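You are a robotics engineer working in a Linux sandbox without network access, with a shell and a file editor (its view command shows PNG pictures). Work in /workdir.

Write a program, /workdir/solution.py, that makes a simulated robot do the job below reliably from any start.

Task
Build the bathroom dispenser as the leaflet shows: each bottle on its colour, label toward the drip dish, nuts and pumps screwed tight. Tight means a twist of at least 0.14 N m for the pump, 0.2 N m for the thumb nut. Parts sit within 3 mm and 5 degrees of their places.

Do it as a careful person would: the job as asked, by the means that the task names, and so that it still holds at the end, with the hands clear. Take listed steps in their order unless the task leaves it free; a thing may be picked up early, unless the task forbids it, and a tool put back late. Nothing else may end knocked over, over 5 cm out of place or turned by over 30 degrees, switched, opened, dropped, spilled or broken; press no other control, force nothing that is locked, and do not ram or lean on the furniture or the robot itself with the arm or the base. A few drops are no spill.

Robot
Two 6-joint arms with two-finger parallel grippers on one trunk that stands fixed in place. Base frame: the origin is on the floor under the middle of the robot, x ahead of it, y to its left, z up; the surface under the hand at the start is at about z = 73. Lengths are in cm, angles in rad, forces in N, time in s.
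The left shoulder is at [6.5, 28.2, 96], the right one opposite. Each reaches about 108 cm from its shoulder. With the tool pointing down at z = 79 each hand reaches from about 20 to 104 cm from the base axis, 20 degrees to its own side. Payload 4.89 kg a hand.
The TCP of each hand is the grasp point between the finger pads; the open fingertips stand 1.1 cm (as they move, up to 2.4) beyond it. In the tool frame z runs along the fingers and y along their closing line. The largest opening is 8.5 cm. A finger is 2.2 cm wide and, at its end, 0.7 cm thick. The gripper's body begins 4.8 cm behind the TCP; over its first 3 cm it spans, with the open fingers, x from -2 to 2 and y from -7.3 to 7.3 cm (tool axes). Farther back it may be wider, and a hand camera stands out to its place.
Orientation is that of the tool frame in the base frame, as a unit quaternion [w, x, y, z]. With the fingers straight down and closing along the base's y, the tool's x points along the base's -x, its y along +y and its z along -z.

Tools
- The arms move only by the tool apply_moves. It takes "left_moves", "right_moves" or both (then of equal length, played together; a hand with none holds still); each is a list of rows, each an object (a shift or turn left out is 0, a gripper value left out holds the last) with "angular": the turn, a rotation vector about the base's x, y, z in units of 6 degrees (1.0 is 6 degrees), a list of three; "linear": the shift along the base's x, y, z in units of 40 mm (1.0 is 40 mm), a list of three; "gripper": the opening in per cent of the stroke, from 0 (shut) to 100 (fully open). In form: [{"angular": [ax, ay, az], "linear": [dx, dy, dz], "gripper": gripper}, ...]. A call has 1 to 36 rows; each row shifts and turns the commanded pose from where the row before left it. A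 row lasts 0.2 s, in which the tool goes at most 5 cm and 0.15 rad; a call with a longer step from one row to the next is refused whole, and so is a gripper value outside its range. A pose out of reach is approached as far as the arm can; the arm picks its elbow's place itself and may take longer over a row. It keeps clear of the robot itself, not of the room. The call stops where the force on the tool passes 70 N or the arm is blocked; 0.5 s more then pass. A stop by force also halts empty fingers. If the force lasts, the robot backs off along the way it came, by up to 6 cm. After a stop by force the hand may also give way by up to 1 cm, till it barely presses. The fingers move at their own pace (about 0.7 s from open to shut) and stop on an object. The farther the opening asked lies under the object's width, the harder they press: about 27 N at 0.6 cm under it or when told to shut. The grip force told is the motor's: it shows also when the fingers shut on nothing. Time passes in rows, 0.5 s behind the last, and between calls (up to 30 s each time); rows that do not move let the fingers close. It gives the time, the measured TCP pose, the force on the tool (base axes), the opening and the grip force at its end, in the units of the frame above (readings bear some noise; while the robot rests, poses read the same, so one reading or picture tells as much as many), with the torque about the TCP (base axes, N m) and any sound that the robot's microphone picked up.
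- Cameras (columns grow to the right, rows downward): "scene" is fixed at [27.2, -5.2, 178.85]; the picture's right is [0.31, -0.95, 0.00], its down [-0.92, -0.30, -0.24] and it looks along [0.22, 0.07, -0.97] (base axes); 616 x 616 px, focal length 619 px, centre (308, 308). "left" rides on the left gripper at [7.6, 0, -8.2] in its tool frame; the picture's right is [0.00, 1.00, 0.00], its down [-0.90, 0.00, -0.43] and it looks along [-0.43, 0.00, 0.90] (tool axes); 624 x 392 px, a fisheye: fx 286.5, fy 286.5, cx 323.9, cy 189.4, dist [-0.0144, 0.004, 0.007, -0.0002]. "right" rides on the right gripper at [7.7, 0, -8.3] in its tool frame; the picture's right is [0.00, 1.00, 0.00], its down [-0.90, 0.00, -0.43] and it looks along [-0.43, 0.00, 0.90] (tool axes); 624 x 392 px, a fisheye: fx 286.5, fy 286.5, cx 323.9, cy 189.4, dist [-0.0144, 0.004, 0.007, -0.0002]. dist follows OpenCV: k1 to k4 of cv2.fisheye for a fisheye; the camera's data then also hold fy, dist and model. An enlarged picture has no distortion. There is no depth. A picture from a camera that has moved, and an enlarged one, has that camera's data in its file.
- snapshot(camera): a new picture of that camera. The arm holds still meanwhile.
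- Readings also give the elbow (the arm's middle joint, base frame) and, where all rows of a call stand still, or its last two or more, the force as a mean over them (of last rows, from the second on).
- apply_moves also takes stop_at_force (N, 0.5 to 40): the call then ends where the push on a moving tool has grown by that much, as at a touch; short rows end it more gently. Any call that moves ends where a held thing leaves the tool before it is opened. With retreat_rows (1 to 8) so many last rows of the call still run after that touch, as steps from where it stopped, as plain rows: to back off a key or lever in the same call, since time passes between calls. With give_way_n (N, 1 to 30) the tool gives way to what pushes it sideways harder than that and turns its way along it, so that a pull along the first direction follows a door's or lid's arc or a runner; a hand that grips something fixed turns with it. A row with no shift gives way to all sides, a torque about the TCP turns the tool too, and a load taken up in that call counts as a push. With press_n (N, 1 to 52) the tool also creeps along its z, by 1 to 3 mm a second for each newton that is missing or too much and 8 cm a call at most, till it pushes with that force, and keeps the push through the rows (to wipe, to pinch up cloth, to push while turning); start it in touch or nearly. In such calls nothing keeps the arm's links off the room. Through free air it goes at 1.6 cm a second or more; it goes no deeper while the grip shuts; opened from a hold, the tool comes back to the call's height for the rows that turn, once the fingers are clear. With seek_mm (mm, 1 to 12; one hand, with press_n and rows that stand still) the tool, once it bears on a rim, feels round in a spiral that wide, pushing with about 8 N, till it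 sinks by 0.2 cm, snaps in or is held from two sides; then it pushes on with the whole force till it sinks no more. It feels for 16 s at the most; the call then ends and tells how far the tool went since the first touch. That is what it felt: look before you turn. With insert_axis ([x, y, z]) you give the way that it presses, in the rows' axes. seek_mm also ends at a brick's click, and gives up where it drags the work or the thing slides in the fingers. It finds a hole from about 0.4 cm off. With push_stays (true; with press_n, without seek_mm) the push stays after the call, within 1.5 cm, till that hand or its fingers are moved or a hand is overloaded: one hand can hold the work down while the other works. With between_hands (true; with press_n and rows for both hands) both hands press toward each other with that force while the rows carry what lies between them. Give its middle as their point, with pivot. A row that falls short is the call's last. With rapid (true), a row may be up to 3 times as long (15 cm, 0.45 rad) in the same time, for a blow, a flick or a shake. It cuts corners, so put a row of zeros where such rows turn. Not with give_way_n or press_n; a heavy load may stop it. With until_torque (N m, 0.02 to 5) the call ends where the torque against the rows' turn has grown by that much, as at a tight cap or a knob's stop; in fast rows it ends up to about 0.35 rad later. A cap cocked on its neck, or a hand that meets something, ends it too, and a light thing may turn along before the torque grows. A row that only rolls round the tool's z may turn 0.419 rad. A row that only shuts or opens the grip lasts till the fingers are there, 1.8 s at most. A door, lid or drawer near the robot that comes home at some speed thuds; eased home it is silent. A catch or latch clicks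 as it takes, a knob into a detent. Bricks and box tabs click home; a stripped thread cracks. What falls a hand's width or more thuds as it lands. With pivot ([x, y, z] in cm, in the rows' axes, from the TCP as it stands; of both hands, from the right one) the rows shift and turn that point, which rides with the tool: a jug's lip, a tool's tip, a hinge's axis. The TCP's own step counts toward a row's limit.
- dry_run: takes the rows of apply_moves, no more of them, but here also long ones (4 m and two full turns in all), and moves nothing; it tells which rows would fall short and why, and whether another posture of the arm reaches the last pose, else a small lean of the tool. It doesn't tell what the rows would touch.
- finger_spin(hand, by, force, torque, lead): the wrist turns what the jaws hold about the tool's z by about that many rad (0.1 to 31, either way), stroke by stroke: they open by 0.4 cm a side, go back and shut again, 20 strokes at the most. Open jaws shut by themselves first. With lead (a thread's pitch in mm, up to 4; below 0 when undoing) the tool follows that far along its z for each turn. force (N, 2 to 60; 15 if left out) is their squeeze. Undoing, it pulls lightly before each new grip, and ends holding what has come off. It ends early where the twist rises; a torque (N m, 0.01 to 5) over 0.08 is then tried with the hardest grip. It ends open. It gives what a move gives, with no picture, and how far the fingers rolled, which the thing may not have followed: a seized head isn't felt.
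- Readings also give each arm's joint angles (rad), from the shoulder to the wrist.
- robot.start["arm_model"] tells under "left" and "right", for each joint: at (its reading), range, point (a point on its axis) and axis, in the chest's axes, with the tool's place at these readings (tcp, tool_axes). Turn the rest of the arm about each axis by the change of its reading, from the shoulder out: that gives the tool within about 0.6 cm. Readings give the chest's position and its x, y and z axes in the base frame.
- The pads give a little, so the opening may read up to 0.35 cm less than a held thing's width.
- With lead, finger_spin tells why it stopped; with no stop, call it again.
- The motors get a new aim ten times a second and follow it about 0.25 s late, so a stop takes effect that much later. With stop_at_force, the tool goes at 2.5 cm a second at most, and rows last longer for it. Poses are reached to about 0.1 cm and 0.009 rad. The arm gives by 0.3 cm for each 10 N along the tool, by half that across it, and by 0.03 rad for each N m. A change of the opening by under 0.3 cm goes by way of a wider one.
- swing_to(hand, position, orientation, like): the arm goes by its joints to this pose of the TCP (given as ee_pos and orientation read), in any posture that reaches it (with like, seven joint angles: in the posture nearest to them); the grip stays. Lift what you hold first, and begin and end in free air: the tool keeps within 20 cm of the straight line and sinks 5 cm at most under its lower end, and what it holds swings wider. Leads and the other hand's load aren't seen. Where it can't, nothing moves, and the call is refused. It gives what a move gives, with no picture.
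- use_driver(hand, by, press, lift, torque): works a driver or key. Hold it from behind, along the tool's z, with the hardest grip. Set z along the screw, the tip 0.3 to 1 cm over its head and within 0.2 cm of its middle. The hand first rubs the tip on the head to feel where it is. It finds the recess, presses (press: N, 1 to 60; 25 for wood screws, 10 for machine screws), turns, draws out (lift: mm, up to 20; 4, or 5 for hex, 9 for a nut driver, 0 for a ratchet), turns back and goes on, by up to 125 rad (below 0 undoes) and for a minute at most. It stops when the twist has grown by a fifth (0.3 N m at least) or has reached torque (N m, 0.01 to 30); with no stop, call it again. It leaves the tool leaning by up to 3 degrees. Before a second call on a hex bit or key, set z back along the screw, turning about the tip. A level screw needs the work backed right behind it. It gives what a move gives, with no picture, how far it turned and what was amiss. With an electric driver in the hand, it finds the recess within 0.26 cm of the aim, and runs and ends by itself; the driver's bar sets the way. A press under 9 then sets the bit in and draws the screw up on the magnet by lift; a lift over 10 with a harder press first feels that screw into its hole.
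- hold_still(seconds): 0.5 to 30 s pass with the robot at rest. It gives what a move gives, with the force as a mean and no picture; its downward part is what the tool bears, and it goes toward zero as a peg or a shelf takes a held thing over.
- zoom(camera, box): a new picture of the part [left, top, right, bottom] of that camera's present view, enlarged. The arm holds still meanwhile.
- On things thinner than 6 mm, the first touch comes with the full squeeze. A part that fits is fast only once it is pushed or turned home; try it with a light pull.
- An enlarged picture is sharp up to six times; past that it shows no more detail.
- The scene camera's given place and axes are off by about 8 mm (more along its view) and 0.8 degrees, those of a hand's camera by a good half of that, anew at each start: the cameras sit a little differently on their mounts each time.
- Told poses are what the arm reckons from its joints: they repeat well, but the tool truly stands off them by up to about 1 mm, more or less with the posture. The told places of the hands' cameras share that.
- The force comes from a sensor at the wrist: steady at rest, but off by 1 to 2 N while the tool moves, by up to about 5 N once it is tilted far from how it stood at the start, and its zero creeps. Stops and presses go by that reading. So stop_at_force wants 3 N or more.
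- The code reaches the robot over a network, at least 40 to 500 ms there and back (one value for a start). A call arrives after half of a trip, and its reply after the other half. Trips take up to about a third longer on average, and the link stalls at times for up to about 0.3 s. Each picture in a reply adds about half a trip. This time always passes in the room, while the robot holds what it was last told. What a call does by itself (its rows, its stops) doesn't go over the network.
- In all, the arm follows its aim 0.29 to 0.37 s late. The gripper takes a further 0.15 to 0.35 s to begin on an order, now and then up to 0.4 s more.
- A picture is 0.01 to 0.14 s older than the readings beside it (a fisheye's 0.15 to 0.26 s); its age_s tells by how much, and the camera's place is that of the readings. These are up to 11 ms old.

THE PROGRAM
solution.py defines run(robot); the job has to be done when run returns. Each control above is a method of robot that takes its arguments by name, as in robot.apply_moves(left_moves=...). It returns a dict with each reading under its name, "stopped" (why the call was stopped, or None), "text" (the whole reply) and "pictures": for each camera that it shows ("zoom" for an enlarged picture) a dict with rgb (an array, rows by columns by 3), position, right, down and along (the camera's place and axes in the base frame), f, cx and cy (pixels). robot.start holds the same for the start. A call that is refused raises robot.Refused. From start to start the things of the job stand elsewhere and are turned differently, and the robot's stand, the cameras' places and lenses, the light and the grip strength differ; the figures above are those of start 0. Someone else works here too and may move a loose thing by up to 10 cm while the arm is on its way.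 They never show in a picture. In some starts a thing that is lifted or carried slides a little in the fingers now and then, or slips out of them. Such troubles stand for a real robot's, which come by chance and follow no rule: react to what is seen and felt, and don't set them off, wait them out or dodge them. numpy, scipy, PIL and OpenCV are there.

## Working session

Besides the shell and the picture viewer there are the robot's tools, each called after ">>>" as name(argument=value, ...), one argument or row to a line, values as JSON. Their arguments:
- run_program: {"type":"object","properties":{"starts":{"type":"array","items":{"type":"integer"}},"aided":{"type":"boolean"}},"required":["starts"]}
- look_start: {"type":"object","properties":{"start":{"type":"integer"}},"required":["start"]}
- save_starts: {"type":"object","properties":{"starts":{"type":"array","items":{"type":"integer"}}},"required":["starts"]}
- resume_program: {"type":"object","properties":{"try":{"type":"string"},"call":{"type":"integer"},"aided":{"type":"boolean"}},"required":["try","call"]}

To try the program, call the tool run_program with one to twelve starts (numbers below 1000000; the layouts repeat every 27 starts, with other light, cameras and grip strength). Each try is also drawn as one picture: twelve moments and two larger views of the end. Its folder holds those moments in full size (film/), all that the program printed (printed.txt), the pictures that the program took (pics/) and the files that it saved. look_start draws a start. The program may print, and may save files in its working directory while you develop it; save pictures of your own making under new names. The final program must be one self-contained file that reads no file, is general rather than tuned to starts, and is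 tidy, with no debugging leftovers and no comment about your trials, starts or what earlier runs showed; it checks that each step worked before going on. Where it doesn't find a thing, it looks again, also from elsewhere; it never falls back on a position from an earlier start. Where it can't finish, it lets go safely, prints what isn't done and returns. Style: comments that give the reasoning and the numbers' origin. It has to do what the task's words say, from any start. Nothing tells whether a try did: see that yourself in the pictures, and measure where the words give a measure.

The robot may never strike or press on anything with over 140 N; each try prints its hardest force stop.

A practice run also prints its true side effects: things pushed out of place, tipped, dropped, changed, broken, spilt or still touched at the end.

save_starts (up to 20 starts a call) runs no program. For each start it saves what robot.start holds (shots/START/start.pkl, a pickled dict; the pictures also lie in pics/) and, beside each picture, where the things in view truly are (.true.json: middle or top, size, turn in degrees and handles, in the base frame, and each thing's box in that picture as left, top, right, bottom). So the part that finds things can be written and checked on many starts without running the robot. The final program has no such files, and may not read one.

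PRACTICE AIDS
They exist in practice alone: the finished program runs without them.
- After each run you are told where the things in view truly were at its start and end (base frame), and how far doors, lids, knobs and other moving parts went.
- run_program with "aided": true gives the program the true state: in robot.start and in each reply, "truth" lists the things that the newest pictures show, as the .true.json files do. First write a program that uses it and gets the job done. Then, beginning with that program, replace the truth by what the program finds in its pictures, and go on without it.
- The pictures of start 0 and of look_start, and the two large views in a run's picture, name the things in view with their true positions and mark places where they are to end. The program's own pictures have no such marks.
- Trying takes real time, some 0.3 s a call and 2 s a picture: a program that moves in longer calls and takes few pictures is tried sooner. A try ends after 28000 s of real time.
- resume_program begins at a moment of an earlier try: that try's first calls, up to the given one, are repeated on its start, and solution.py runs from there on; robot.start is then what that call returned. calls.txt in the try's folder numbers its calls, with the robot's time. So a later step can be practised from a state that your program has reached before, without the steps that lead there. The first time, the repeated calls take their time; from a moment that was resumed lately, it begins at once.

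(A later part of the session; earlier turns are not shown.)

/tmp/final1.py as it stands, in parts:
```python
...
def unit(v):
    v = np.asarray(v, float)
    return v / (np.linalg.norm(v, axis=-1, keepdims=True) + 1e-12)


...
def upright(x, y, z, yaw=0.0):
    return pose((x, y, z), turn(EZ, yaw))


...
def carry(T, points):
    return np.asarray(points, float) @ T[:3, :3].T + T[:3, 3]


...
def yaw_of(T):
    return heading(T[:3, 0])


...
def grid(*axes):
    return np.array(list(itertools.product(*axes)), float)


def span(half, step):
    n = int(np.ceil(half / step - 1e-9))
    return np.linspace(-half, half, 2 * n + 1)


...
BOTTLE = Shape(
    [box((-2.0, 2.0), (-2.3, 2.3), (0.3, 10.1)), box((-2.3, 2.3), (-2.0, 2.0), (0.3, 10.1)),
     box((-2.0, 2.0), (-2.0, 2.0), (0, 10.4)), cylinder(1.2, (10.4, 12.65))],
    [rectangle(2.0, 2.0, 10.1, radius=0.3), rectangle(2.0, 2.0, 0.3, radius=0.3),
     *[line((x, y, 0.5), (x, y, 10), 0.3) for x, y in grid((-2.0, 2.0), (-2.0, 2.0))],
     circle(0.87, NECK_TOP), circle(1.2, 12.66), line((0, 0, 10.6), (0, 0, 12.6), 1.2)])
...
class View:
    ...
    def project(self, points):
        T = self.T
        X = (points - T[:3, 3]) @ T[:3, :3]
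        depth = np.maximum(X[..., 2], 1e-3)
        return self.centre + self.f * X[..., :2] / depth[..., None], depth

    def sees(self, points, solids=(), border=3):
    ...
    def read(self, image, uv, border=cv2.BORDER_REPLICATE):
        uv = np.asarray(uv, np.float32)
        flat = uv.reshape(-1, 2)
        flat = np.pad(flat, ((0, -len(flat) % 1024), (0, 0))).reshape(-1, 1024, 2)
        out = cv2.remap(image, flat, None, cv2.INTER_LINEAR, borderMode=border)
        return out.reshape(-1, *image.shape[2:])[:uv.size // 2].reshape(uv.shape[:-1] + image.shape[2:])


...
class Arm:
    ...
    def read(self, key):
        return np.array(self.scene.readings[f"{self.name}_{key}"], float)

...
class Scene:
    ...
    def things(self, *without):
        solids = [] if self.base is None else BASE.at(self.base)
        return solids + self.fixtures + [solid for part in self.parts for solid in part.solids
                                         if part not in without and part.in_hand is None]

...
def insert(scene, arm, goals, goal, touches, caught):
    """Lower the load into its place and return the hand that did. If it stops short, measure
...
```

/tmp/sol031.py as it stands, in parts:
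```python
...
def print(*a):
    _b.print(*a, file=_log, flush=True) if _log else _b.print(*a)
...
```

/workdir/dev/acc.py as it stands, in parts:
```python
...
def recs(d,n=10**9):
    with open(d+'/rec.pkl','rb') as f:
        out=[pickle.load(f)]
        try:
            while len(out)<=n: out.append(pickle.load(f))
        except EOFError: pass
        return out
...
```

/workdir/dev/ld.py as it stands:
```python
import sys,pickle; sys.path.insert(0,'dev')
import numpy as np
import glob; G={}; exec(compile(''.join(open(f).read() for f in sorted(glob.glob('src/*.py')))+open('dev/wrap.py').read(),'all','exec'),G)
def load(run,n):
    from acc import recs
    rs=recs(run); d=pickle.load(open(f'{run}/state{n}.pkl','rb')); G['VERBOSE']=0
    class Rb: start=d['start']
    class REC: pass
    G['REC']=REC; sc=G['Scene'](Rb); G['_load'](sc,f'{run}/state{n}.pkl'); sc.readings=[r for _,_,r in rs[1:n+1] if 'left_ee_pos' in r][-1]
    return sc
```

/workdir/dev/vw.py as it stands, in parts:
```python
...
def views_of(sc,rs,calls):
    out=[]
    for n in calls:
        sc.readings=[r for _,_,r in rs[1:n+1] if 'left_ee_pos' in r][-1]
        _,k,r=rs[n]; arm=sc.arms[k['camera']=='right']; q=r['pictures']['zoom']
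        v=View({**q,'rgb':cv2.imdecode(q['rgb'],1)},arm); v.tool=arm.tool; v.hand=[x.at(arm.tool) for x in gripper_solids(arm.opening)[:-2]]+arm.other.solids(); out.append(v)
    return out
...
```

View /workdir/dev/v.png

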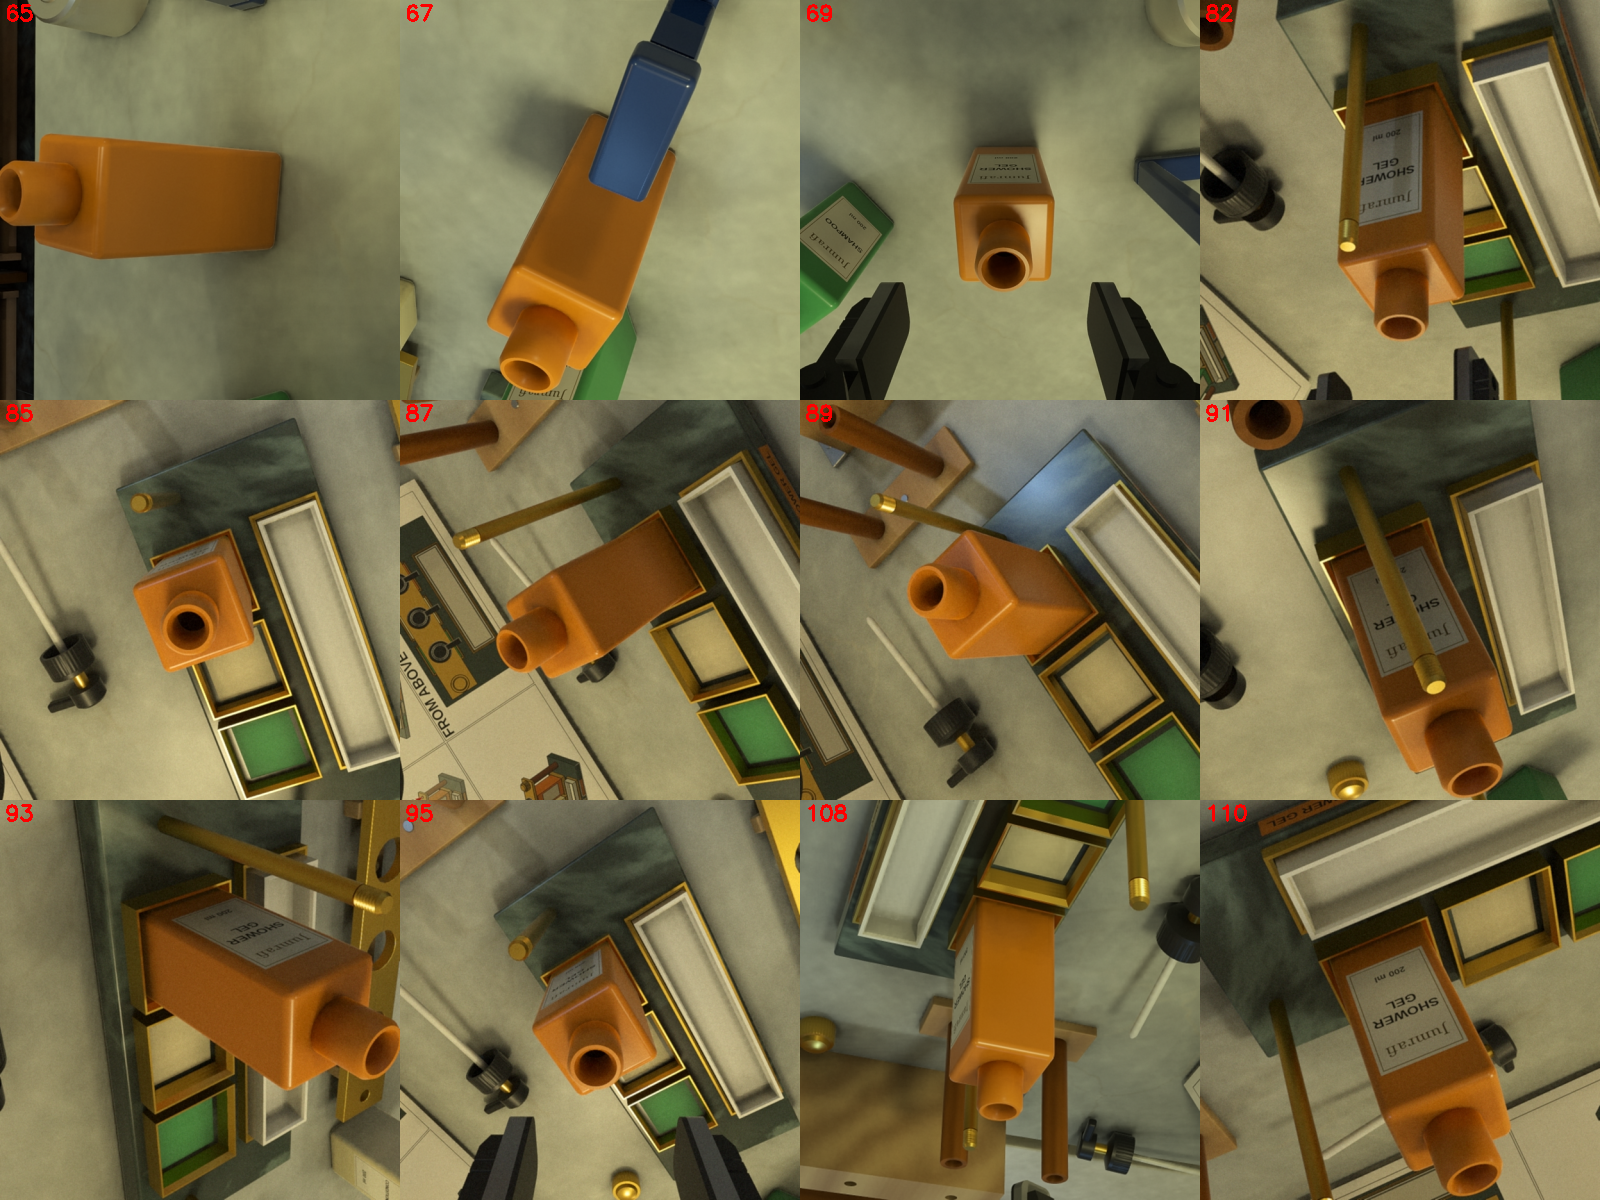

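```bash
cd /workdir && cat > dev/labev.py <<'EOF'
"""evidence of each side of each bottle from the survey views (+ views up to the pick), against the truth"""
import sys,glob,pickle,os; sys.path.insert(0,'dev')
from vw import *
out=[]
for run in sys.argv[1:]:
    n0=min(int(f[5:-4]) for f in os.listdir(run) if f.startswith('state'))
    sc=load(run,n0); rs=recs(run,260)
    truth={t['name']:t for x in rs[1:n0+1] for t in x[2].get('truth',[]) if 'bottle' in t['name']}
    for p in sc.parts:
        if p.shape is not BOTTLE: continue
        t=min(truth.values(),key=lambda t:np.linalg.norm(p.middle-t['centre']))
        T=p.T@upright(0,0,0,90*round((t['yaw']+90-yaw_of(p.T))/90))   # label on side 0
        calls=[]
        for n in range(n0+1,len(rs)):
            tt=[u for u in rs[n][2].get('truth',[]) if u['name']==t['name']]
            if tt and np.linalg.norm(np.array(tt[0]['centre'])-t['centre'])>.25: break
            if rs[n][0]=='zoom': calls.append(n)
        views=sc.first_views+views_of(sc,rs,calls[-4:]); others=sc.things(p)
        patch = grid([-2.32], span(1.7, 0.1), 5.5 + span(3.3, 0.1))
        for side in range(4):
            face=T@upright(0,0,0,90*side); points=carry(face,patch)
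            for i,view in enumerate(views):
                sight=view.eye-points.mean(0); facing=-unit(sight)@face[:3,0]; sharp=facing*view.f/np.linalg.norm(sight)
                if facing>.15 and sharp>2.5 and view.sees(points[::23],others).mean()>.95:
                    out.append(dict(run=run,name=t['name'],side=side,facing=facing,sharp=sharp,late=i-len(views) if i>=len(sc.first_views) else 0,tone=view.read(view.tone,view.project(points)[0]).reshape(35,-1,3)))
    print(run,len(out),flush=True)
pickle.dump(out,open(f'/tmp/lab_{os.path.basename(sys.argv[1])}.pkl','wb'))
EOF
(python3 dev/labev.py runs/030_start* > /dev/null 2>&1 &); python3 dev/labev.py runs/031_start* | tail -1; sleep 20; cat > dev/labev2.py <<'EOF'
import pickle,glob,cv2,numpy as np
D=[d for f in glob.glob('/tmp/lab_*.pkl') for d in pickle.load(open(f,'rb'))]
def old(t):
    t=t.mean(2); f=cv2.GaussianBlur(t,(0,0),1.0)-cv2.GaussianBlur(t,(0,0),4.0); return np.abs(f[5:-5,8:-8]).mean()
ok=[d for d in D if d['facing']>.25 and d['sharp']>4]
L=np.array([old(d['tone']) for d in ok if d['side']==0]); B=np.array([old(d['tone']) for d in ok if d['side']])
print(len(L),len(B),np.percentile(L,[0,1,5,25,50]).round(4),np.percentile(B,[50,90,95,99,100]).round(4))
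bad=sorted([d for d in ok if d['side']],key=lambda d:-old(d['tone']))[:20]; weak=sorted([d for d in ok if not d['side']],key=lambda d:old(d['tone']))[:20]
def im(d):
    a=np.clip(np.exp(d['tone'])-25,0,255).astype(np.uint8)[...,::-1].transpose(1,0,2)[::-1]; a=cv2.resize(a,(70,134)); cv2.putText(a,f"{old(d['tone'])*1000:.0f}",(2,12),0,.45,(0,0,255),1); return a
cv2.imwrite('dev/v.png',np.vstack([np.hstack([im(d) for d in x]) for x in (bad,weak)]))
print([(d['run'][5:],d['name'][:4],d['side'],d['late']) for d in bad[:10]])
EOF
python3 dev/labev2.py
```

```text
runs/031_start131 357
103 280 [0.0206 0.0207 0.023  0.0308 0.0379] [0.0037 0.0066 0.0078 0.0162 0.0748]
[('031_start123', 'sham', 3, -2), ('030_start11', 'sham', 3, -4), ('030_start11', 'sham', 3, -2), ('030_start26', 'sham', 3, 0), ('031_start126', 'show', 3, 0), ('030_start21', 'sham', 2, 0), ('030_start24', 'cond', 3, 0), ('030_start3', 'sham', 2, -3), ('031_start124', 'show', 2, 0), ('030_start26', 'sham', 3, 0)]
```

View /workdir/dev/v.png

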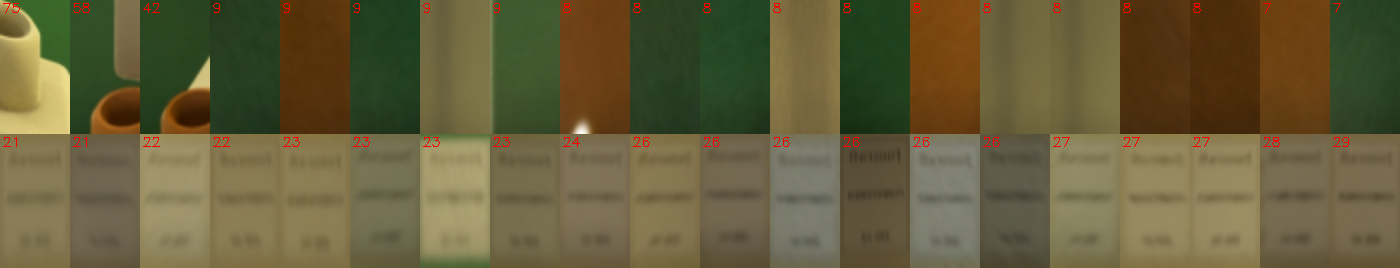

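>>> run_program(
  starts=[2012,2014,2018,2021,2024,2026],
)

```text
start 2012: the program ran to its end; ended at 1216 s after 450 calls; force stops 0; side effects: none; picture: runs/034_start2012/film.png
truly, at the start (base frame, cm): shampoo bottle middle [52.1, 22.9, 79.4], turned -88.0 degrees; conditioner bottle middle [55.6, 15.5, 79.4], turned -24.0 degrees; shower gel bottle middle [55.2, 29.8, 79.4], turned -77.0 degrees; teak sleeve middle [65.0, -24.5, 79.0], turned 90.0 degrees; teak sleeve middle [72.0, -24.5, 79.0], turned 90.0 degrees; drip dish middle [86.4, 26.0, 73.9], turned 115.0 degrees; lock bar middle [47.0, -4.0, 74.6], turned -90.0 degrees; thumb nut middle [43.2, 15.3, 74.0], turned 88.0 degrees; thumb nut middle [74.9, -16.7, 74.0], turned 83.0 degrees; pump middle [44.8, -37.6, 75.4], turned 87.0 degrees; pump middle [50.1, -22.3, 75.1], turned -43.0 degrees; pump middle [72.7, -6.0, 74.6], turned 134.0 degrees; dispenser base middle [61.0, -4.0, 80.2], turned -90.0 degrees; block battery middle [63.5, -51.5, 73.9], turned -90.0 degrees; flask handle middle [58.5, 43.8, 78.8], turned -90.0 degrees; fuse middle [72.5, -51.5, 74.1], turned -90.0 degrees
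truly, at the end (base frame, cm): shampoo bottle middle [63.6, 2.0, 81.4], turned -92.0 degrees; conditioner bottle middle [63.6, -4.0, 81.4], turned -92.0 degrees; shower gel bottle middle [63.6, -10.0, 81.4], turned -91.0 degrees; teak sleeve middle [63.6, -15.6, 80.2], turned 136.0 degrees; teak sleeve middle [63.6, 7.6, 80.2], turned 136.0 degrees; drip dish middle [57.5, -4.0, 75.9], turned 90.0 degrees; lock bar middle [63.6, -3.9, 85.9], turned -90.0 degrees; thumb nut middle [63.6, 7.6, 87.3], turned 72.0 degrees; thumb nut middle [63.6, -15.6, 87.3], turned 51.0 degrees; pump middle [62.7, -10.0, 84.2], turned -87.0 degrees; pump middle [62.7, -4.0, 84.2], turned -92.0 degrees; pump middle [62.7, 2.0, 84.2], turned -90.0 degrees; flask handle middle [58.5, 43.8, 78.8], turned -90.0 degrees; steel lid middle [48.0, 44.5, 75.3], turned -90.0 degrees; block battery middle [63.5, -51.5, 73.9], turned -90.0 degrees; fuse middle [72.5, -51.5, 74.1], turned -90.0 degrees
The dish sits 0.6 mm and 0.3 degrees off its place.
The bottle sits 0.5 mm and 0.6 degrees off its place.
The bottle sits 0.3 mm and 0.6 degrees off its place.
The bottle sits 1.1 mm and 0.2 degrees off its place.
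The sleeve sits 0.4 mm and 0.2 degrees off its place.
The sleeve sits 0.2 mm and 0.2 degrees off its place.
The bar sits 0.9 mm and 0.8 degrees off its place.
The nut holds 0.30 N m.
The nut holds 0.27 N m.
The pump sits 0.6 mm and 0.1 degrees off its place.
The pump holds 0.22 N m after 536 degrees.
The pump sits 0.3 mm and 0.2 degrees off its place.
The pump holds 0.22 N m after 536 degrees.
The pump sits 0.9 mm and 0.3 degrees off its place.
The pump holds 0.21 N m after 535 degrees.
The dispenser is built.

start 2014: the program ran to its end; ended at 1402 s after 442 calls; force stops 0; side effects: none; picture: runs/034_start2014/film.png
truly, at the start (base frame, cm): shampoo bottle middle [73.5, 35.0, 79.4], turned 150.0 degrees; conditioner bottle middle [61.6, 30.9, 79.4], turned 45.0 degrees; shower gel bottle middle [75.8, 25.5, 79.4], turned 173.0 degrees; teak sleeve middle [75.0, -14.5, 79.0], turned 90.0 degrees; teak sleeve middle [82.0, -14.5, 79.0], turned 90.0 degrees; drip dish middle [90.2, 38.2, 73.9], turned -116.0 degrees; lock bar middle [57.0, 6.0, 74.6], turned -90.0 degrees; thumb nut middle [82.2, -3.6, 74.0], turned -161.0 degrees; thumb nut middle [50.8, -1.7, 74.0], turned 48.0 degrees; pump middle [86.1, -21.6, 75.1], turned 92.0 degrees; pump middle [73.6, -22.1, 80.2], turned -71.0 degrees; pump middle [49.0, -14.2, 74.4], turned 174.0 degrees; block battery middle [73.5, -41.5, 73.9], turned -90.0 degrees; dispenser base middle [71.0, 6.0, 80.2], turned -90.0 degrees; fuse middle [82.5, -41.5, 74.1], turned -90.0 degrees; flask handle middle [68.5, 53.8, 78.8], turned -90.0 degrees
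truly, at the end (base frame, cm): shampoo bottle middle [73.6, 12.0, 81.4], turned -91.0 degrees; conditioner bottle middle [73.6, 6.0, 81.4], turned -91.0 degrees; shower gel bottle middle [73.6, 0.0, 81.4], turned -91.0 degrees; teak sleeve middle [73.5, 17.7, 80.2], turned 94.0 degrees; teak sleeve middle [73.6, -5.6, 80.2], turned 118.0 degrees; drip dish middle [67.5, 6.0, 75.9], turned 90.0 degrees; lock bar middle [73.6, 6.1, 85.9], turned -90.0 degrees; thumb nut middle [73.6, -5.6, 87.3], turned 9.0 degrees; thumb nut middle [73.5, 17.6, 87.3], turned 42.0 degrees; pump middle [72.7, 0.0, 84.2], turned -87.0 degrees; pump middle [72.7, 12.0, 84.2], turned -90.0 degrees; pump middle [72.7, 6.0, 84.2], turned -91.0 degrees; flask handle middle [68.5, 53.8, 78.8], turned -90.0 degrees; steel lid middle [58.0, 54.5, 75.3], turned -90.0 degrees; block battery middle [73.5, -41.5, 73.9], turned -90.0 degrees; fuse middle [82.5, -41.5, 74.1], turned -90.0 degrees
The dish sits 0.5 mm and 0.4 degrees off its place.
The bottle sits 0.4 mm and 0.4 degrees off its place.
The bottle sits 0.6 mm and 1.1 degrees off its place.
The bottle sits 0.4 mm and 0.4 degrees off its place.
The sleeve sits 0.6 mm and 0.3 degrees off its place.
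The sleeve sits 0.6 mm and 0.2 degrees off its place.
The bar sits 0.7 mm and 0.4 degrees off its place.
The nut holds 0.35 N m.
The nut holds 0.28 N m.
The pump sits 0.3 mm and 0.2 degrees off its place.
The pump holds 0.21 N m after 538 degrees.
The pump sits 0.2 mm and 0.2 degrees off its place.
The pump holds 0.22 N m after 536 degrees.
The pump sits 0.5 mm and 0.1 degrees off its place.
The pump holds 0.21 N m after 533 degrees.
The dispenser is built.

start 2018: the program ran to its end; ended at 1372 s after 437 calls; force stops 0; side effects: none; picture: runs/034_start2018/film.png
truly, at the start (base frame, cm): shampoo bottle middle [71.2, 30.5, 79.4], turned -95.0 degrees; conditioner bottle middle [83.9, 21.4, 79.4], turned -21.0 degrees; shower gel bottle middle [56.6, 29.1, 79.4], turned 6.0 degrees; teak sleeve middle [75.0, -9.5, 79.0], turned 90.0 degrees; teak sleeve middle [82.0, -9.5, 79.0], turned 90.0 degrees; drip dish middle [81.1, 49.5, 73.9], turned -109.0 degrees; lock bar middle [57.0, 11.0, 74.6], turned -90.0 degrees; thumb nut middle [81.9, 0.6, 74.0], turned -71.0 degrees; thumb nut middle [93.8, -7.2, 74.0], turned -156.0 degrees; pump middle [59.8, -18.0, 80.2], turned 2.0 degrees; pump middle [54.6, -9.9, 75.1], turned 7.0 degrees; pump middle [79.6, -26.2, 75.1], turned 161.0 degrees; dispenser base middle [71.0, 11.0, 80.2], turned -90.0 degrees
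truly, at the end (base frame, cm): shampoo bottle middle [73.6, 17.0, 81.4], turned -92.0 degrees; conditioner bottle middle [73.6, 11.0, 81.4], turned -91.0 degrees; shower gel bottle middle [73.6, 5.0, 81.4], turned -91.0 degrees; teak sleeve middle [73.6, 22.6, 80.2], turned 76.0 degrees; teak sleeve middle [73.6, -0.6, 80.2], turned 120.0 degrees; drip dish middle [67.5, 11.0, 75.9], turned 90.0 degrees; lock bar middle [73.5, 10.9, 85.9], turned -90.0 degrees; thumb nut middle [73.6, 22.6, 87.3], turned 89.0 degrees; thumb nut middle [73.6, -0.6, 87.3], turned -174.0 degrees; pump middle [72.7, 17.1, 84.2], turned -94.0 degrees; pump middle [72.7, 11.0, 84.2], turned -89.0 degrees; pump middle [72.7, 5.0, 84.2], turned -90.0 degrees; flask handle middle [68.5, 58.8, 78.8], turned -90.0 degrees; steel lid middle [58.0, 59.5, 75.3], turned -90.0 degrees; block battery middle [73.5, -36.5, 73.9], turned -90.0 degrees; fuse middle [82.5, -36.5, 74.1], turned -90.0 degrees
The dish sits 0.6 mm and 0.3 degrees off its place.
The bottle sits 0.4 mm and 0.4 degrees off its place.
The bottle sits 1.1 mm and 0.6 degrees off its place.
The bottle sits 0.4 mm and 0.2 degrees off its place.
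The sleeve sits 1.0 mm and 0.2 degrees off its place.
The sleeve sits 0.7 mm and 0.2 degrees off its place.
The bar sits 0.9 mm and 0.3 degrees off its place.
The nut holds 0.30 N m.
The nut holds 0.39 N m.
The pump sits 0.1 mm and 0.3 degrees off its place.
The pump holds 0.21 N m after 535 degrees.
The pump sits 0.6 mm and 0.3 degrees off its place.
The pump holds 0.22 N m after 538 degrees.
The pump sits 0.6 mm and 0.1 degrees off its place.
The pump holds 0.21 N m after 536 degrees.
The dispenser is built.

start 2021: the program ran to its end; ended at 1484 s after 509 calls; force stops 0; side effects: none; picture: runs/034_start2021/film.png
truly, at the start (base frame, cm): shampoo bottle middle [70.9, 29.8, 79.4], turned 48.0 degrees; conditioner bottle middle [56.8, 29.9, 79.4], turned -28.0 degrees; shower gel bottle middle [61.3, 39.1, 79.4], turned -159.0 degrees; teak sleeve middle [69.9, -9.5, 79.0], turned 88.0 degrees; teak sleeve middle [77.0, -9.5, 79.0], turned 90.0 degrees; drip dish middle [78.6, 11.5, 73.9], turned -89.0 degrees; lock bar middle [52.0, 11.0, 74.6], turned -90.0 degrees; thumb nut middle [77.8, -14.6, 74.0], turned 146.0 degrees; thumb nut middle [77.8, -3.6, 74.0], turned 17.0 degrees; pump middle [47.7, -19.9, 75.1], turned 90.0 degrees; pump middle [56.7, -2.0, 74.5], turned -159.0 degrees; pump middle [45.9, -5.6, 73.8], turned -33.0 degrees; flask handle middle [63.5, 58.8, 78.8], turned -90.0 degrees; dispenser base middle [66.0, 11.0, 80.2], turned -90.0 degrees; leaflet middle [95.9, 21.0, 86.3], turned -95.0 degrees; block battery middle [68.5, -36.5, 73.9], turned -90.0 degrees
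truly, at the end (base frame, cm): shampoo bottle middle [68.6, 17.0, 81.4], turned -92.0 degrees; conditioner bottle middle [68.6, 11.0, 81.4], turned -92.0 degrees; shower gel bottle middle [68.6, 5.0, 81.4], turned -91.0 degrees; teak sleeve middle [68.5, -0.6, 80.2], turned 116.0 degrees; teak sleeve middle [68.6, 22.6, 80.2], turned 76.0 degrees; drip dish middle [62.5, 11.0, 75.9], turned -90.0 degrees; lock bar middle [68.5, 11.0, 85.9], turned -90.0 degrees; thumb nut middle [68.6, -0.6, 87.3], turned 83.0 degrees; thumb nut middle [68.6, 22.6, 87.3], turned 73.0 degrees; pump middle [67.7, 5.0, 84.2], turned -89.0 degrees; pump middle [67.7, 11.0, 84.2], turned -92.0 degrees; pump middle [67.7, 17.0, 84.2], turned -91.0 degrees; flask handle middle [63.5, 58.8, 78.8], turned -90.0 degrees; steel lid middle [52.9, 59.6, 75.3], turned -90.0 degrees; block battery middle [68.5, -36.5, 73.9], turned -90.0 degrees; fuse middle [77.5, -36.5, 74.1], turned -90.0 degrees
Trying again, since the fingers missed the dish.
The dish sits 0.8 mm and 0.4 degrees off its place.
Trying again, since the left arm was stopped in row 8 (left hand): the held thing left the tool.
The bottle sits 0.5 mm and 0.2 degrees off its place.
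The bottle sits 0.8 mm and 0.5 degrees off its place.
The bottle sits 0.7 mm and 0.3 degrees off its place.
The sleeve sits 0.8 mm and 0.2 degrees off its place.
The sleeve sits 0.8 mm and 0.3 degrees off its place.
The bar sits 0.5 mm and 0.4 degrees off its place.
The nut holds 0.29 N m.
The nut holds 0.34 N m.
The pump sits 0.5 mm and 0.0 degrees off its place.
The pump holds 0.22 N m after 536 degrees.
The pump sits 0.5 mm and 0.4 degrees off its place.
The pump holds 0.23 N m after 539 degrees.
The pump sits 0.5 mm and 0.2 degrees off its place.
The pump holds 0.21 N m after 536 degrees.
The dispenser is built.

start 2024: the program ran to its end; ended at 1571 s after 552 calls; force stops 0; side effects: none; picture: runs/034_start2024/film.png
truly, at the start (base frame, cm): shampoo bottle middle [53.3, 14.5, 79.4], turned 92.0 degrees; conditioner bottle middle [62.6, 32.6, 79.4], turned -86.0 degrees; shower gel bottle middle [71.2, 34.2, 79.4], turned 50.0 degrees; teak sleeve middle [70.0, -24.5, 79.0], turned 90.0 degrees; teak sleeve middle [77.0, -24.5, 79.0], turned 90.0 degrees; drip dish middle [67.6, 20.8, 73.9], turned -25.0 degrees; lock bar middle [52.0, -4.0, 74.6], turned -90.0 degrees; thumb nut middle [47.6, -33.2, 74.0], turned -168.0 degrees; thumb nut middle [95.3, -20.3, 74.0], turned 2.0 degrees; pump middle [64.7, -26.4, 74.6], turned 145.0 degrees; pump middle [64.1, -37.2, 80.1], turned -111.0 degrees; pump middle [58.0, -26.0, 75.1], turned -14.0 degrees; block battery middle [68.5, -51.5, 73.9], turned -90.0 degrees; fuse middle [77.5, -51.5, 74.1], turned -90.0 degrees; dispenser base middle [66.0, -4.0, 80.2], turned -90.0 degrees; teak surround middle [73.5, -63.8, 74.3], turned 0.0 degrees
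truly, at the end (base frame, cm): shampoo bottle middle [68.7, 1.0, 81.4], turned -92.0 degrees; conditioner bottle middle [68.7, -5.0, 81.4], turned -92.0 degrees; shower gel bottle middle [68.6, -11.0, 81.4], turned -92.0 degrees; teak sleeve middle [68.6, -16.6, 80.2], turned 136.0 degrees; teak sleeve middle [68.7, 6.6, 80.2], turned 135.0 degrees; drip dish middle [62.6, -5.0, 75.9], turned -90.0 degrees; lock bar middle [68.7, -5.0, 85.9], turned -90.0 degrees; thumb nut middle [68.7, 6.6, 87.3], turned -157.0 degrees; thumb nut middle [68.6, -16.6, 87.3], turned -5.0 degrees; pump middle [67.8, -11.0, 84.2], turned -92.0 degrees; pump middle [67.8, 1.0, 84.2], turned -89.0 degrees; pump middle [67.8, -5.0, 84.2], turned -89.0 degrees; flask handle middle [63.5, 43.8, 78.8], turned -90.0 degrees; steel lid middle [53.0, 44.5, 75.3], turned -90.0 degrees; block battery middle [68.5, -51.5, 73.9], turned -90.0 degrees; fuse middle [77.5, -51.5, 74.1], turned -90.0 degrees
Trying again, since the left arm was stopped in row 23 (left hand): the held thing left the tool.
The dish sits 0.6 mm and 0.4 degrees off its place.
The bottle sits 0.6 mm and 0.7 degrees off its place.
The bottle sits 1.0 mm and 0.8 degrees off its place.
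The bottle did not go home (0.7 cm short); lifting it to try again.
The bottle sits 0.7 mm and 0.3 degrees off its place.
The sleeve sits 0.2 mm and 0.3 degrees off its place.
The sleeve sits 1.0 mm and 0.2 degrees off its place.
The bar sits 0.6 mm and 0.6 degrees off its place.
The nut holds 0.34 N m.
Trying again, since the right arm was stopped in row 10 (right hand): the held thing left the tool.
The nut did not go home (-0.0 cm short); lifting it to try again.
Trying again, since the left arm fell short.
The base has moved; going on from where it stands now.
The nut holds 0.27 N m.
The pump sits 1.2 mm and 0.2 degrees off its place.
The pump holds 0.22 N m after 536 degrees.
The pump sits 0.6 mm and 0.3 degrees off its place.
The pump holds 0.21 N m after 535 degrees.
The pump sits 0.4 mm and 0.1 degrees off its place.
The pump holds 0.21 N m after 536 degrees.
The dispenser is built.

start 2026: the program ran to its end; ended at 2480 s after 793 calls; force stops 0; side effects: none; picture: runs/034_start2026/film.png
truly, at the start (base frame, cm): shampoo bottle middle [76.1, 28.7, 79.4], turned 21.0 degrees; conditioner bottle middle [60.1, 23.4, 79.4], turned 3.0 degrees; shower gel bottle middle [48.8, 21.2, 79.4], turned -37.0 degrees; teak sleeve middle [65.0, -19.5, 79.0], turned 90.0 degrees; teak sleeve middle [72.0, -19.5, 79.0], turned 90.0 degrees; drip dish middle [76.6, 5.4, 73.9], turned -94.0 degrees; lock bar middle [47.0, 1.0, 74.6], turned -90.0 degrees; thumb nut middle [44.0, -32.4, 74.0], turned -75.0 degrees; thumb nut middle [39.1, 10.4, 74.0], turned 63.0 degrees; pump middle [70.2, -44.1, 79.2], turned 92.0 degrees; pump middle [80.5, -7.9, 75.2], turned -158.0 degrees; pump middle [79.4, -27.3, 74.4], turned -169.0 degrees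; block battery middle [63.5, -46.5, 73.9], turned -90.0 degrees; fuse middle [72.9, -44.6, 74.1], turned -96.0 degrees; dispenser base middle [61.0, 1.0, 80.2], turned -90.0 degrees; teak surround middle [68.5, -58.8, 74.3], turned 0.0 degrees
truly, at the end (base frame, cm): shampoo bottle middle [63.6, 7.1, 81.4], turned -89.0 degrees; conditioner bottle middle [63.6, 1.0, 81.4], turned -91.0 degrees; shower gel bottle middle [63.6, -5.0, 81.4], turned -91.0 degrees; teak sleeve middle [63.6, 12.7, 80.2], turned 117.0 degrees; teak sleeve middle [63.6, -10.5, 80.2], turned 119.0 degrees; drip dish middle [57.5, 1.0, 75.9], turned -90.0 degrees; lock bar middle [51.4, 0.5, 74.1], turned -90.0 degrees; thumb nut middle [44.0, -32.4, 74.0], turned -75.0 degrees; thumb nut middle [39.1, 10.4, 74.0], turned 63.0 degrees; pump middle [70.2, -44.1, 79.2], turned 92.0 degrees; pump middle [80.5, -8.3, 75.8], turned -149.0 degrees; pump middle [79.4, -27.3, 74.4], turned -168.0 degrees; flask handle middle [58.5, 48.8, 78.8], turned -90.0 degrees; steel lid middle [48.0, 49.5, 75.3], turned -90.0 degrees; block battery middle [63.5, -46.5, 73.9], turned -90.0 degrees; fuse middle [72.9, -44.6, 74.1], turned -96.0 degrees
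The dish sits 0.9 mm and 0.3 degrees off its place.
The base has moved; going on from where it stands now.
The bottle sits 2.2 mm and 1.6 degrees off its place.
The bottle sits 2.2 mm and 1.1 degrees off its place.
The bottle sits 1.5 mm and 0.4 degrees off its place.
The base has moved; going on from where it stands now.
The sleeve sits 1.6 mm and 1.0 degrees off its place.
The sleeve sits 0.8 mm and 0.3 degrees off its place.
Trying again, since the right arm was stopped in row 8 (right hand): the held thing left the tool.
Trying again, since the left arm was stopped in row 3 (left hand): the held thing left the tool.
Trying again, since the right arm was stopped in row 5 (right hand): the held thing left the tool.
Trying again, since there is no way to take hold of the bar.
Trying again, since there is no way to take hold of the bar.
Trying again, since the bar is not where it seemed to be.
Trying again, since the bar is not where it seemed to be.
Trying again, since the bar is not where it seemed to be.
Not done, since no bar is to be found: the lock bar, the thumb nuts, the pumps.
```

View /workdir/runs/034_start2026/film.png

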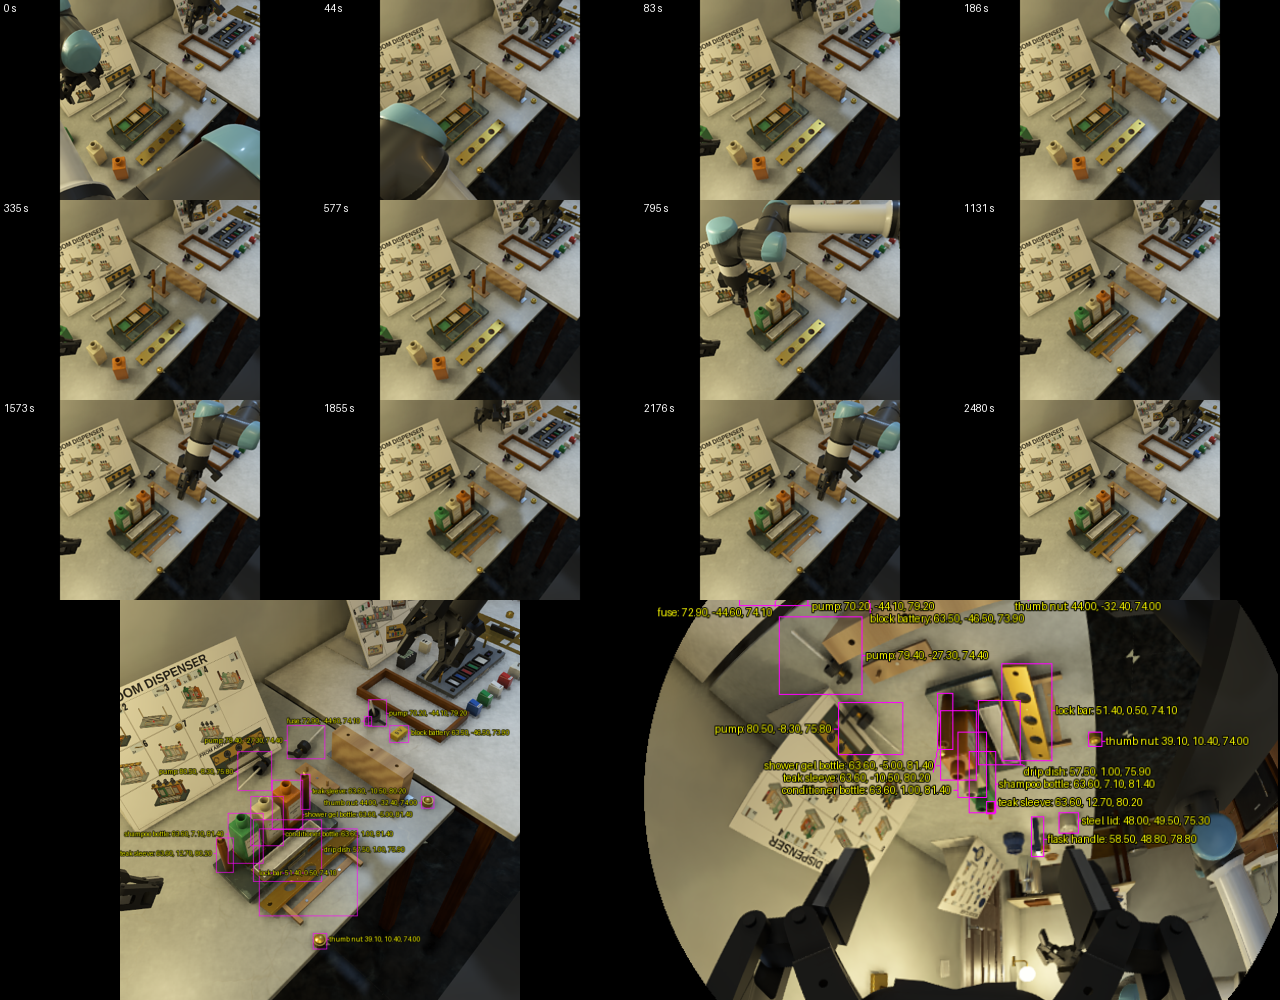

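```bash
cd /workdir; ls runs/034_start2026; ls runs/034_start2026/pics | grep -v zoom | head -20; ls runs/034_start2026/pics | wc -l;  head -3 runs/034_start2026/calls.txt; awk '{printf "%s:%d%s ", $1,$2,substr($4,1,1)}' runs/034_start2026/calls.txt | cut -c1-5200
```

```text
calls.txt
film
film.png
pics
printed.txt
solution.py
000_left.json
000_left.png
000_right.json
000_right.png
000_scene.json
000_scene.png
690
1 1.3 s apply_moves
2 2.7 s apply_moves
3 5.8 s apply_moves
1:1a 2:2a 3:5a 4:8a 5:8z 6:13a 7:17a 8:17z 9:21a 10:21z 11:25a 12:25z 13:29a 14:29z 15:32a 16:32z 17:37a 18:37z 19:40a 20:40z 21:43a 22:44z 23:46a 24:46z 25:49a 26:49z 27:53a 28:57a 29:57z 30:60a 31:61z 32:64a 33:65z 34:68a 35:69z 36:72a 37:72z 38:77a 39:77z 40:80a 41:80z 42:83a 43:83z 44:86a 45:86z 46:89a 47:89z 48:123a 49:124z 50:131a 51:131z 52:136a 53:136z 54:139a 55:140z 56:142a 57:142z 58:175a 59:175z 60:179a 61:179z 62:183a 63:183z 64:186a 65:186z 66:212a 67:216a 68:216z 69:219a 70:223a 71:223z 72:229a 73:229z 74:236a 75:240a 76:241z 77:245a 78:249a 79:249z 80:284a 81:286a 82:287z 83:290a 84:290z 85:294a 86:294z 87:296a 88:296z 89:316a 90:322a 91:322z 92:325a 93:326z 94:331a 95:331z 96:334a 97:335z 98:337a 99:338z 100:370a 101:370z 102:374a 103:374z 104:379a 105:379z 106:384a 107:384z 108:415a 109:416z 110:419a 111:420z 112:424a 113:425z 114:429a 115:430z 116:433a 117:433z 118:466a 119:467z 120:470a 121:470z 122:474a 123:474z 124:477a 125:478z 126:506a 127:510a 128:510z 129:513a 130:513z 131:516a 132:517z 133:519a 134:519z 135:522a 136:522z 137:526a 138:527z 139:531a 140:534a 141:535z 142:538a 143:538z 144:541a 145:541z 146:544a 147:544z 148:547a 149:547z 150:551a 151:551z 152:576a 153:580a 154:581z 155:585a 156:588a 157:589a 158:591a 159:597a 160:597z 161:598z 162:600a 163:604a 164:605a 165:608a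 166:608z 167:608z 168:613a 169:613z 170:618a 171:620a 172:622a 173:623a 174:628a 175:629z 176:629z 177:632a 178:636a 179:637a 180:640a 181:640z 182:641z 183:646a 184:650a 185:650z 186:654a 187:658a 188:659z 189:663a 190:666a 191:668a 192:669a 193:676a 194:677z 195:677z 196:680a 197:683a 198:701a 199:703a 200:705a 201:706z 202:706z 203:710a 204:714a 205:715z 206:719a 207:723a 208:724z 209:728a 210:730a 211:732a 212:734a 213:746a 214:753a 215:753z 216:754z 217:756a 218:760a 219:762a 220:764a 221:765z 222:765z 223:770a 224:770z 225:775a 226:779a 227:779z 228:783a 229:785a 230:787a 231:789a 232:794a 233:795z 234:795z 235:798a 236:802a 237:811a 238:820a 239:822a 240:824a 241:825z 242:825z 243:832a 244:832z 245:836a 246:838a 247:840a 248:842a 249:846a 250:846z 251:846z 252:849a 253:858a 254:860a 255:862a 256:863z 257:863z 258:869a 259:869z 260:874a 261:876a 262:878a 263:879a 264:882a 265:884a 266:884z 267:888a 268:888z 269:891a 270:892z 271:895a 272:896z 273:899a 274:899z 275:936a 276:939a 277:939z 278:943a 279:943z 280:948a 281:948z 282:964a 283:964z 284:969a 285:971a 286:973a 287:974a 288:976a 289:979a 290:980z 291:983a 292:983z 293:987a 294:987z 295:991a 296:991z 297:995a 298:995z 299:1028a 300:1028z 301:1031a 302:1032z 303:1037a 304:1037z 305:1058a 306:1061a 307:1061z 308:1066a 309:1068a 310:1070a 311:1071a 312:1073a 313:1077a 314:1080a 315:1080z 316:1084a 317:1084z 318:1088a 319:1088z 320:1092a 321:1092z 322:1096a 323:1096z 324:1130a 325:1133a 326:1133z 327:1137a 328:1137z 329:1142a 330:1142z 331:1179a 332:1182a 333:1182z 334:1185a 335:1186z 336:1189a 337:1190z 338:1193a 339:1194z 340:1200a 341:1203a 342:1203z 343:1235a 344:1236z 345:1239a 346:1239z 347:1244a 348:1244z 349:1278a 350:1281a 351:1281z 352:1285a 353:1285z 354:1288a 355:1289z 356:1292a 357:1293z 358:1299a 359:1302a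 360:1303z 361:1336a 362:1339a 363:1340z 364:1343a 365:1343z 366:1347a 367:1347z 368:1351a 369:1351z 370:1354a 371:1355z 372:1362a 373:1365a 374:1365z 375:1369a 376:1369z 377:1373a 378:1373z 379:1377a 380:1377z 381:1380a 382:1380z 383:1387a 384:1392a 385:1392z 386:1395a 387:1395z 388:1398a 389:1398z 390:1401a 391:1401z 392:1404a 393:1404z 394:1408a 395:1412a 396:1413z 397:1416a 398:1416z 399:1419a 400:1419z 401:1422a 402:1422z 403:1425a 404:1425z 405:1459a 406:1462a 407:1463z 408:1466a 409:1466z 410:1469a 411:1469z 412:1472a 413:1472z 414:1475a 415:1475z 416:1479a 417:1480z 418:1484a 419:1487a 420:1488z 421:1491a 422:1491z 423:1494a 424:1494z 425:1497a 426:1497z 427:1500a 428:1500z 429:1504a 430:1504z 431:1515a 432:1520a 433:1521z 434:1524a 435:1524z 436:1527a 437:1527z 438:1530a 439:1530z 440:1533a 441:1533z 442:1537a 443:1537z 444:1542a 445:1547a 446:1547z 447:1550a 448:1551z 449:1554a 450:1554z 451:1557a 452:1557z 453:1559a 454:1560z 455:1563a 456:1564z 457:1573a 458:1573z 459:1576a 460:1577z 461:1580a 462:1580z 463:1587a 464:1587z 465:1591a 466:1591z 467:1594a 468:1595z 469:1598a 470:1599z 471:1602a 472:1603z 473:1637a 474:1640a 475:1640z 476:1644a 477:1644z 478:1648a 479:1648z 480:1652a 481:1652z 482:1655a 483:1656z 484:1663a 485:1666a 486:1666z 487:1669a 488:1670z 489:1673a 490:1674z 491:1677a 492:1678z 493:1681a 494:1681z 495:1688a 496:1692a 497:1693z 498:1695a 499:1696z 500:1699a 501:1699z 502:1701a 503:1702z 504:1704a 505:1705z 506:1709a 507:1713a 508:1713z 509:1716a 510:1716z 511:1719a 512:1720z 513:1722a 514:1723z 515:1725a 516:1725z 517:1760a 518:1763a 519:1763z 520:1766a 521:1766z 522:1769a 523:1770z 524:1772a 525:1773z 526:1775a 527:1775z 528:1780a 529:1780z 530:1785a 531:1788a 532:1788z 533:1791a 534:1791z 535:1794a 536:1795z 537:1797a 538:1798z 539:1800a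 540:1800z 541:1805a 542:1805z 543:1816a 544:1821a 545:1822z 546:1825a 547:1825z 548:1828a 549:1829z 550:1831a 551:1831z 552:1834a 553:1834z 554:1838a 555:1838z 556:1843a 557:1848a 558:1849z 559:1852a 560:1852z 561:1855a 562:1855z 563:1858a 564:1858z 565:1861a 566:1861
```

```bash
cd /workdir; cmp solution.py /tmp/final1.py && echo same; wc -l solution.py src/*.py; ls runs | tail -20; cat runs/034_start2026/printed.txt | head -80
```

```text
same
  2694 solution.py
   246 src/a_geometry.py
   135 src/b_models.py
   236 src/c_fit.py
   286 src/d_arm.py
   418 src/e_find.py
   528 src/f_scene.py
   245 src/g_plan.py
   374 src/h_steps.py
   163 src/i_screw.py
    63 src/z_run.py
  5388 total
031_start115
031_start116
031_start123
031_start124
031_start126
031_start128
031_start130
031_start131
032_start131
033_start1001
033_start1002
033_start1003
033_start1004
033_start1005
034_start2012
034_start2014
034_start2018
034_start2021
034_start2024
034_start2026
The dish sits 0.9 mm and 0.3 degrees off its place.
The base has moved; going on from where it stands now.
The bottle sits 2.2 mm and 1.6 degrees off its place.
The bottle sits 2.2 mm and 1.1 degrees off its place.
The bottle sits 1.5 mm and 0.4 degrees off its place.
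The base has moved; going on from where it stands now.
The sleeve sits 1.6 mm and 1.0 degrees off its place.
The sleeve sits 0.8 mm and 0.3 degrees off its place.
Trying again, since the right arm was stopped in row 8 (right hand): the held thing left the tool.
Trying again, since the left arm was stopped in row 3 (left hand): the held thing left the tool.
Trying again, since the right arm was stopped in row 5 (right hand): the held thing left the tool.
Trying again, since there is no way to take hold of the bar.
Trying again, since there is no way to take hold of the bar.
Trying again, since the bar is not where it seemed to be.
Trying again, since the bar is not where it seemed to be.
Trying again, since the bar is not where it seemed to be.
Not done, since no bar is to be found: the lock bar, the thumb nuts, the pumps.
```

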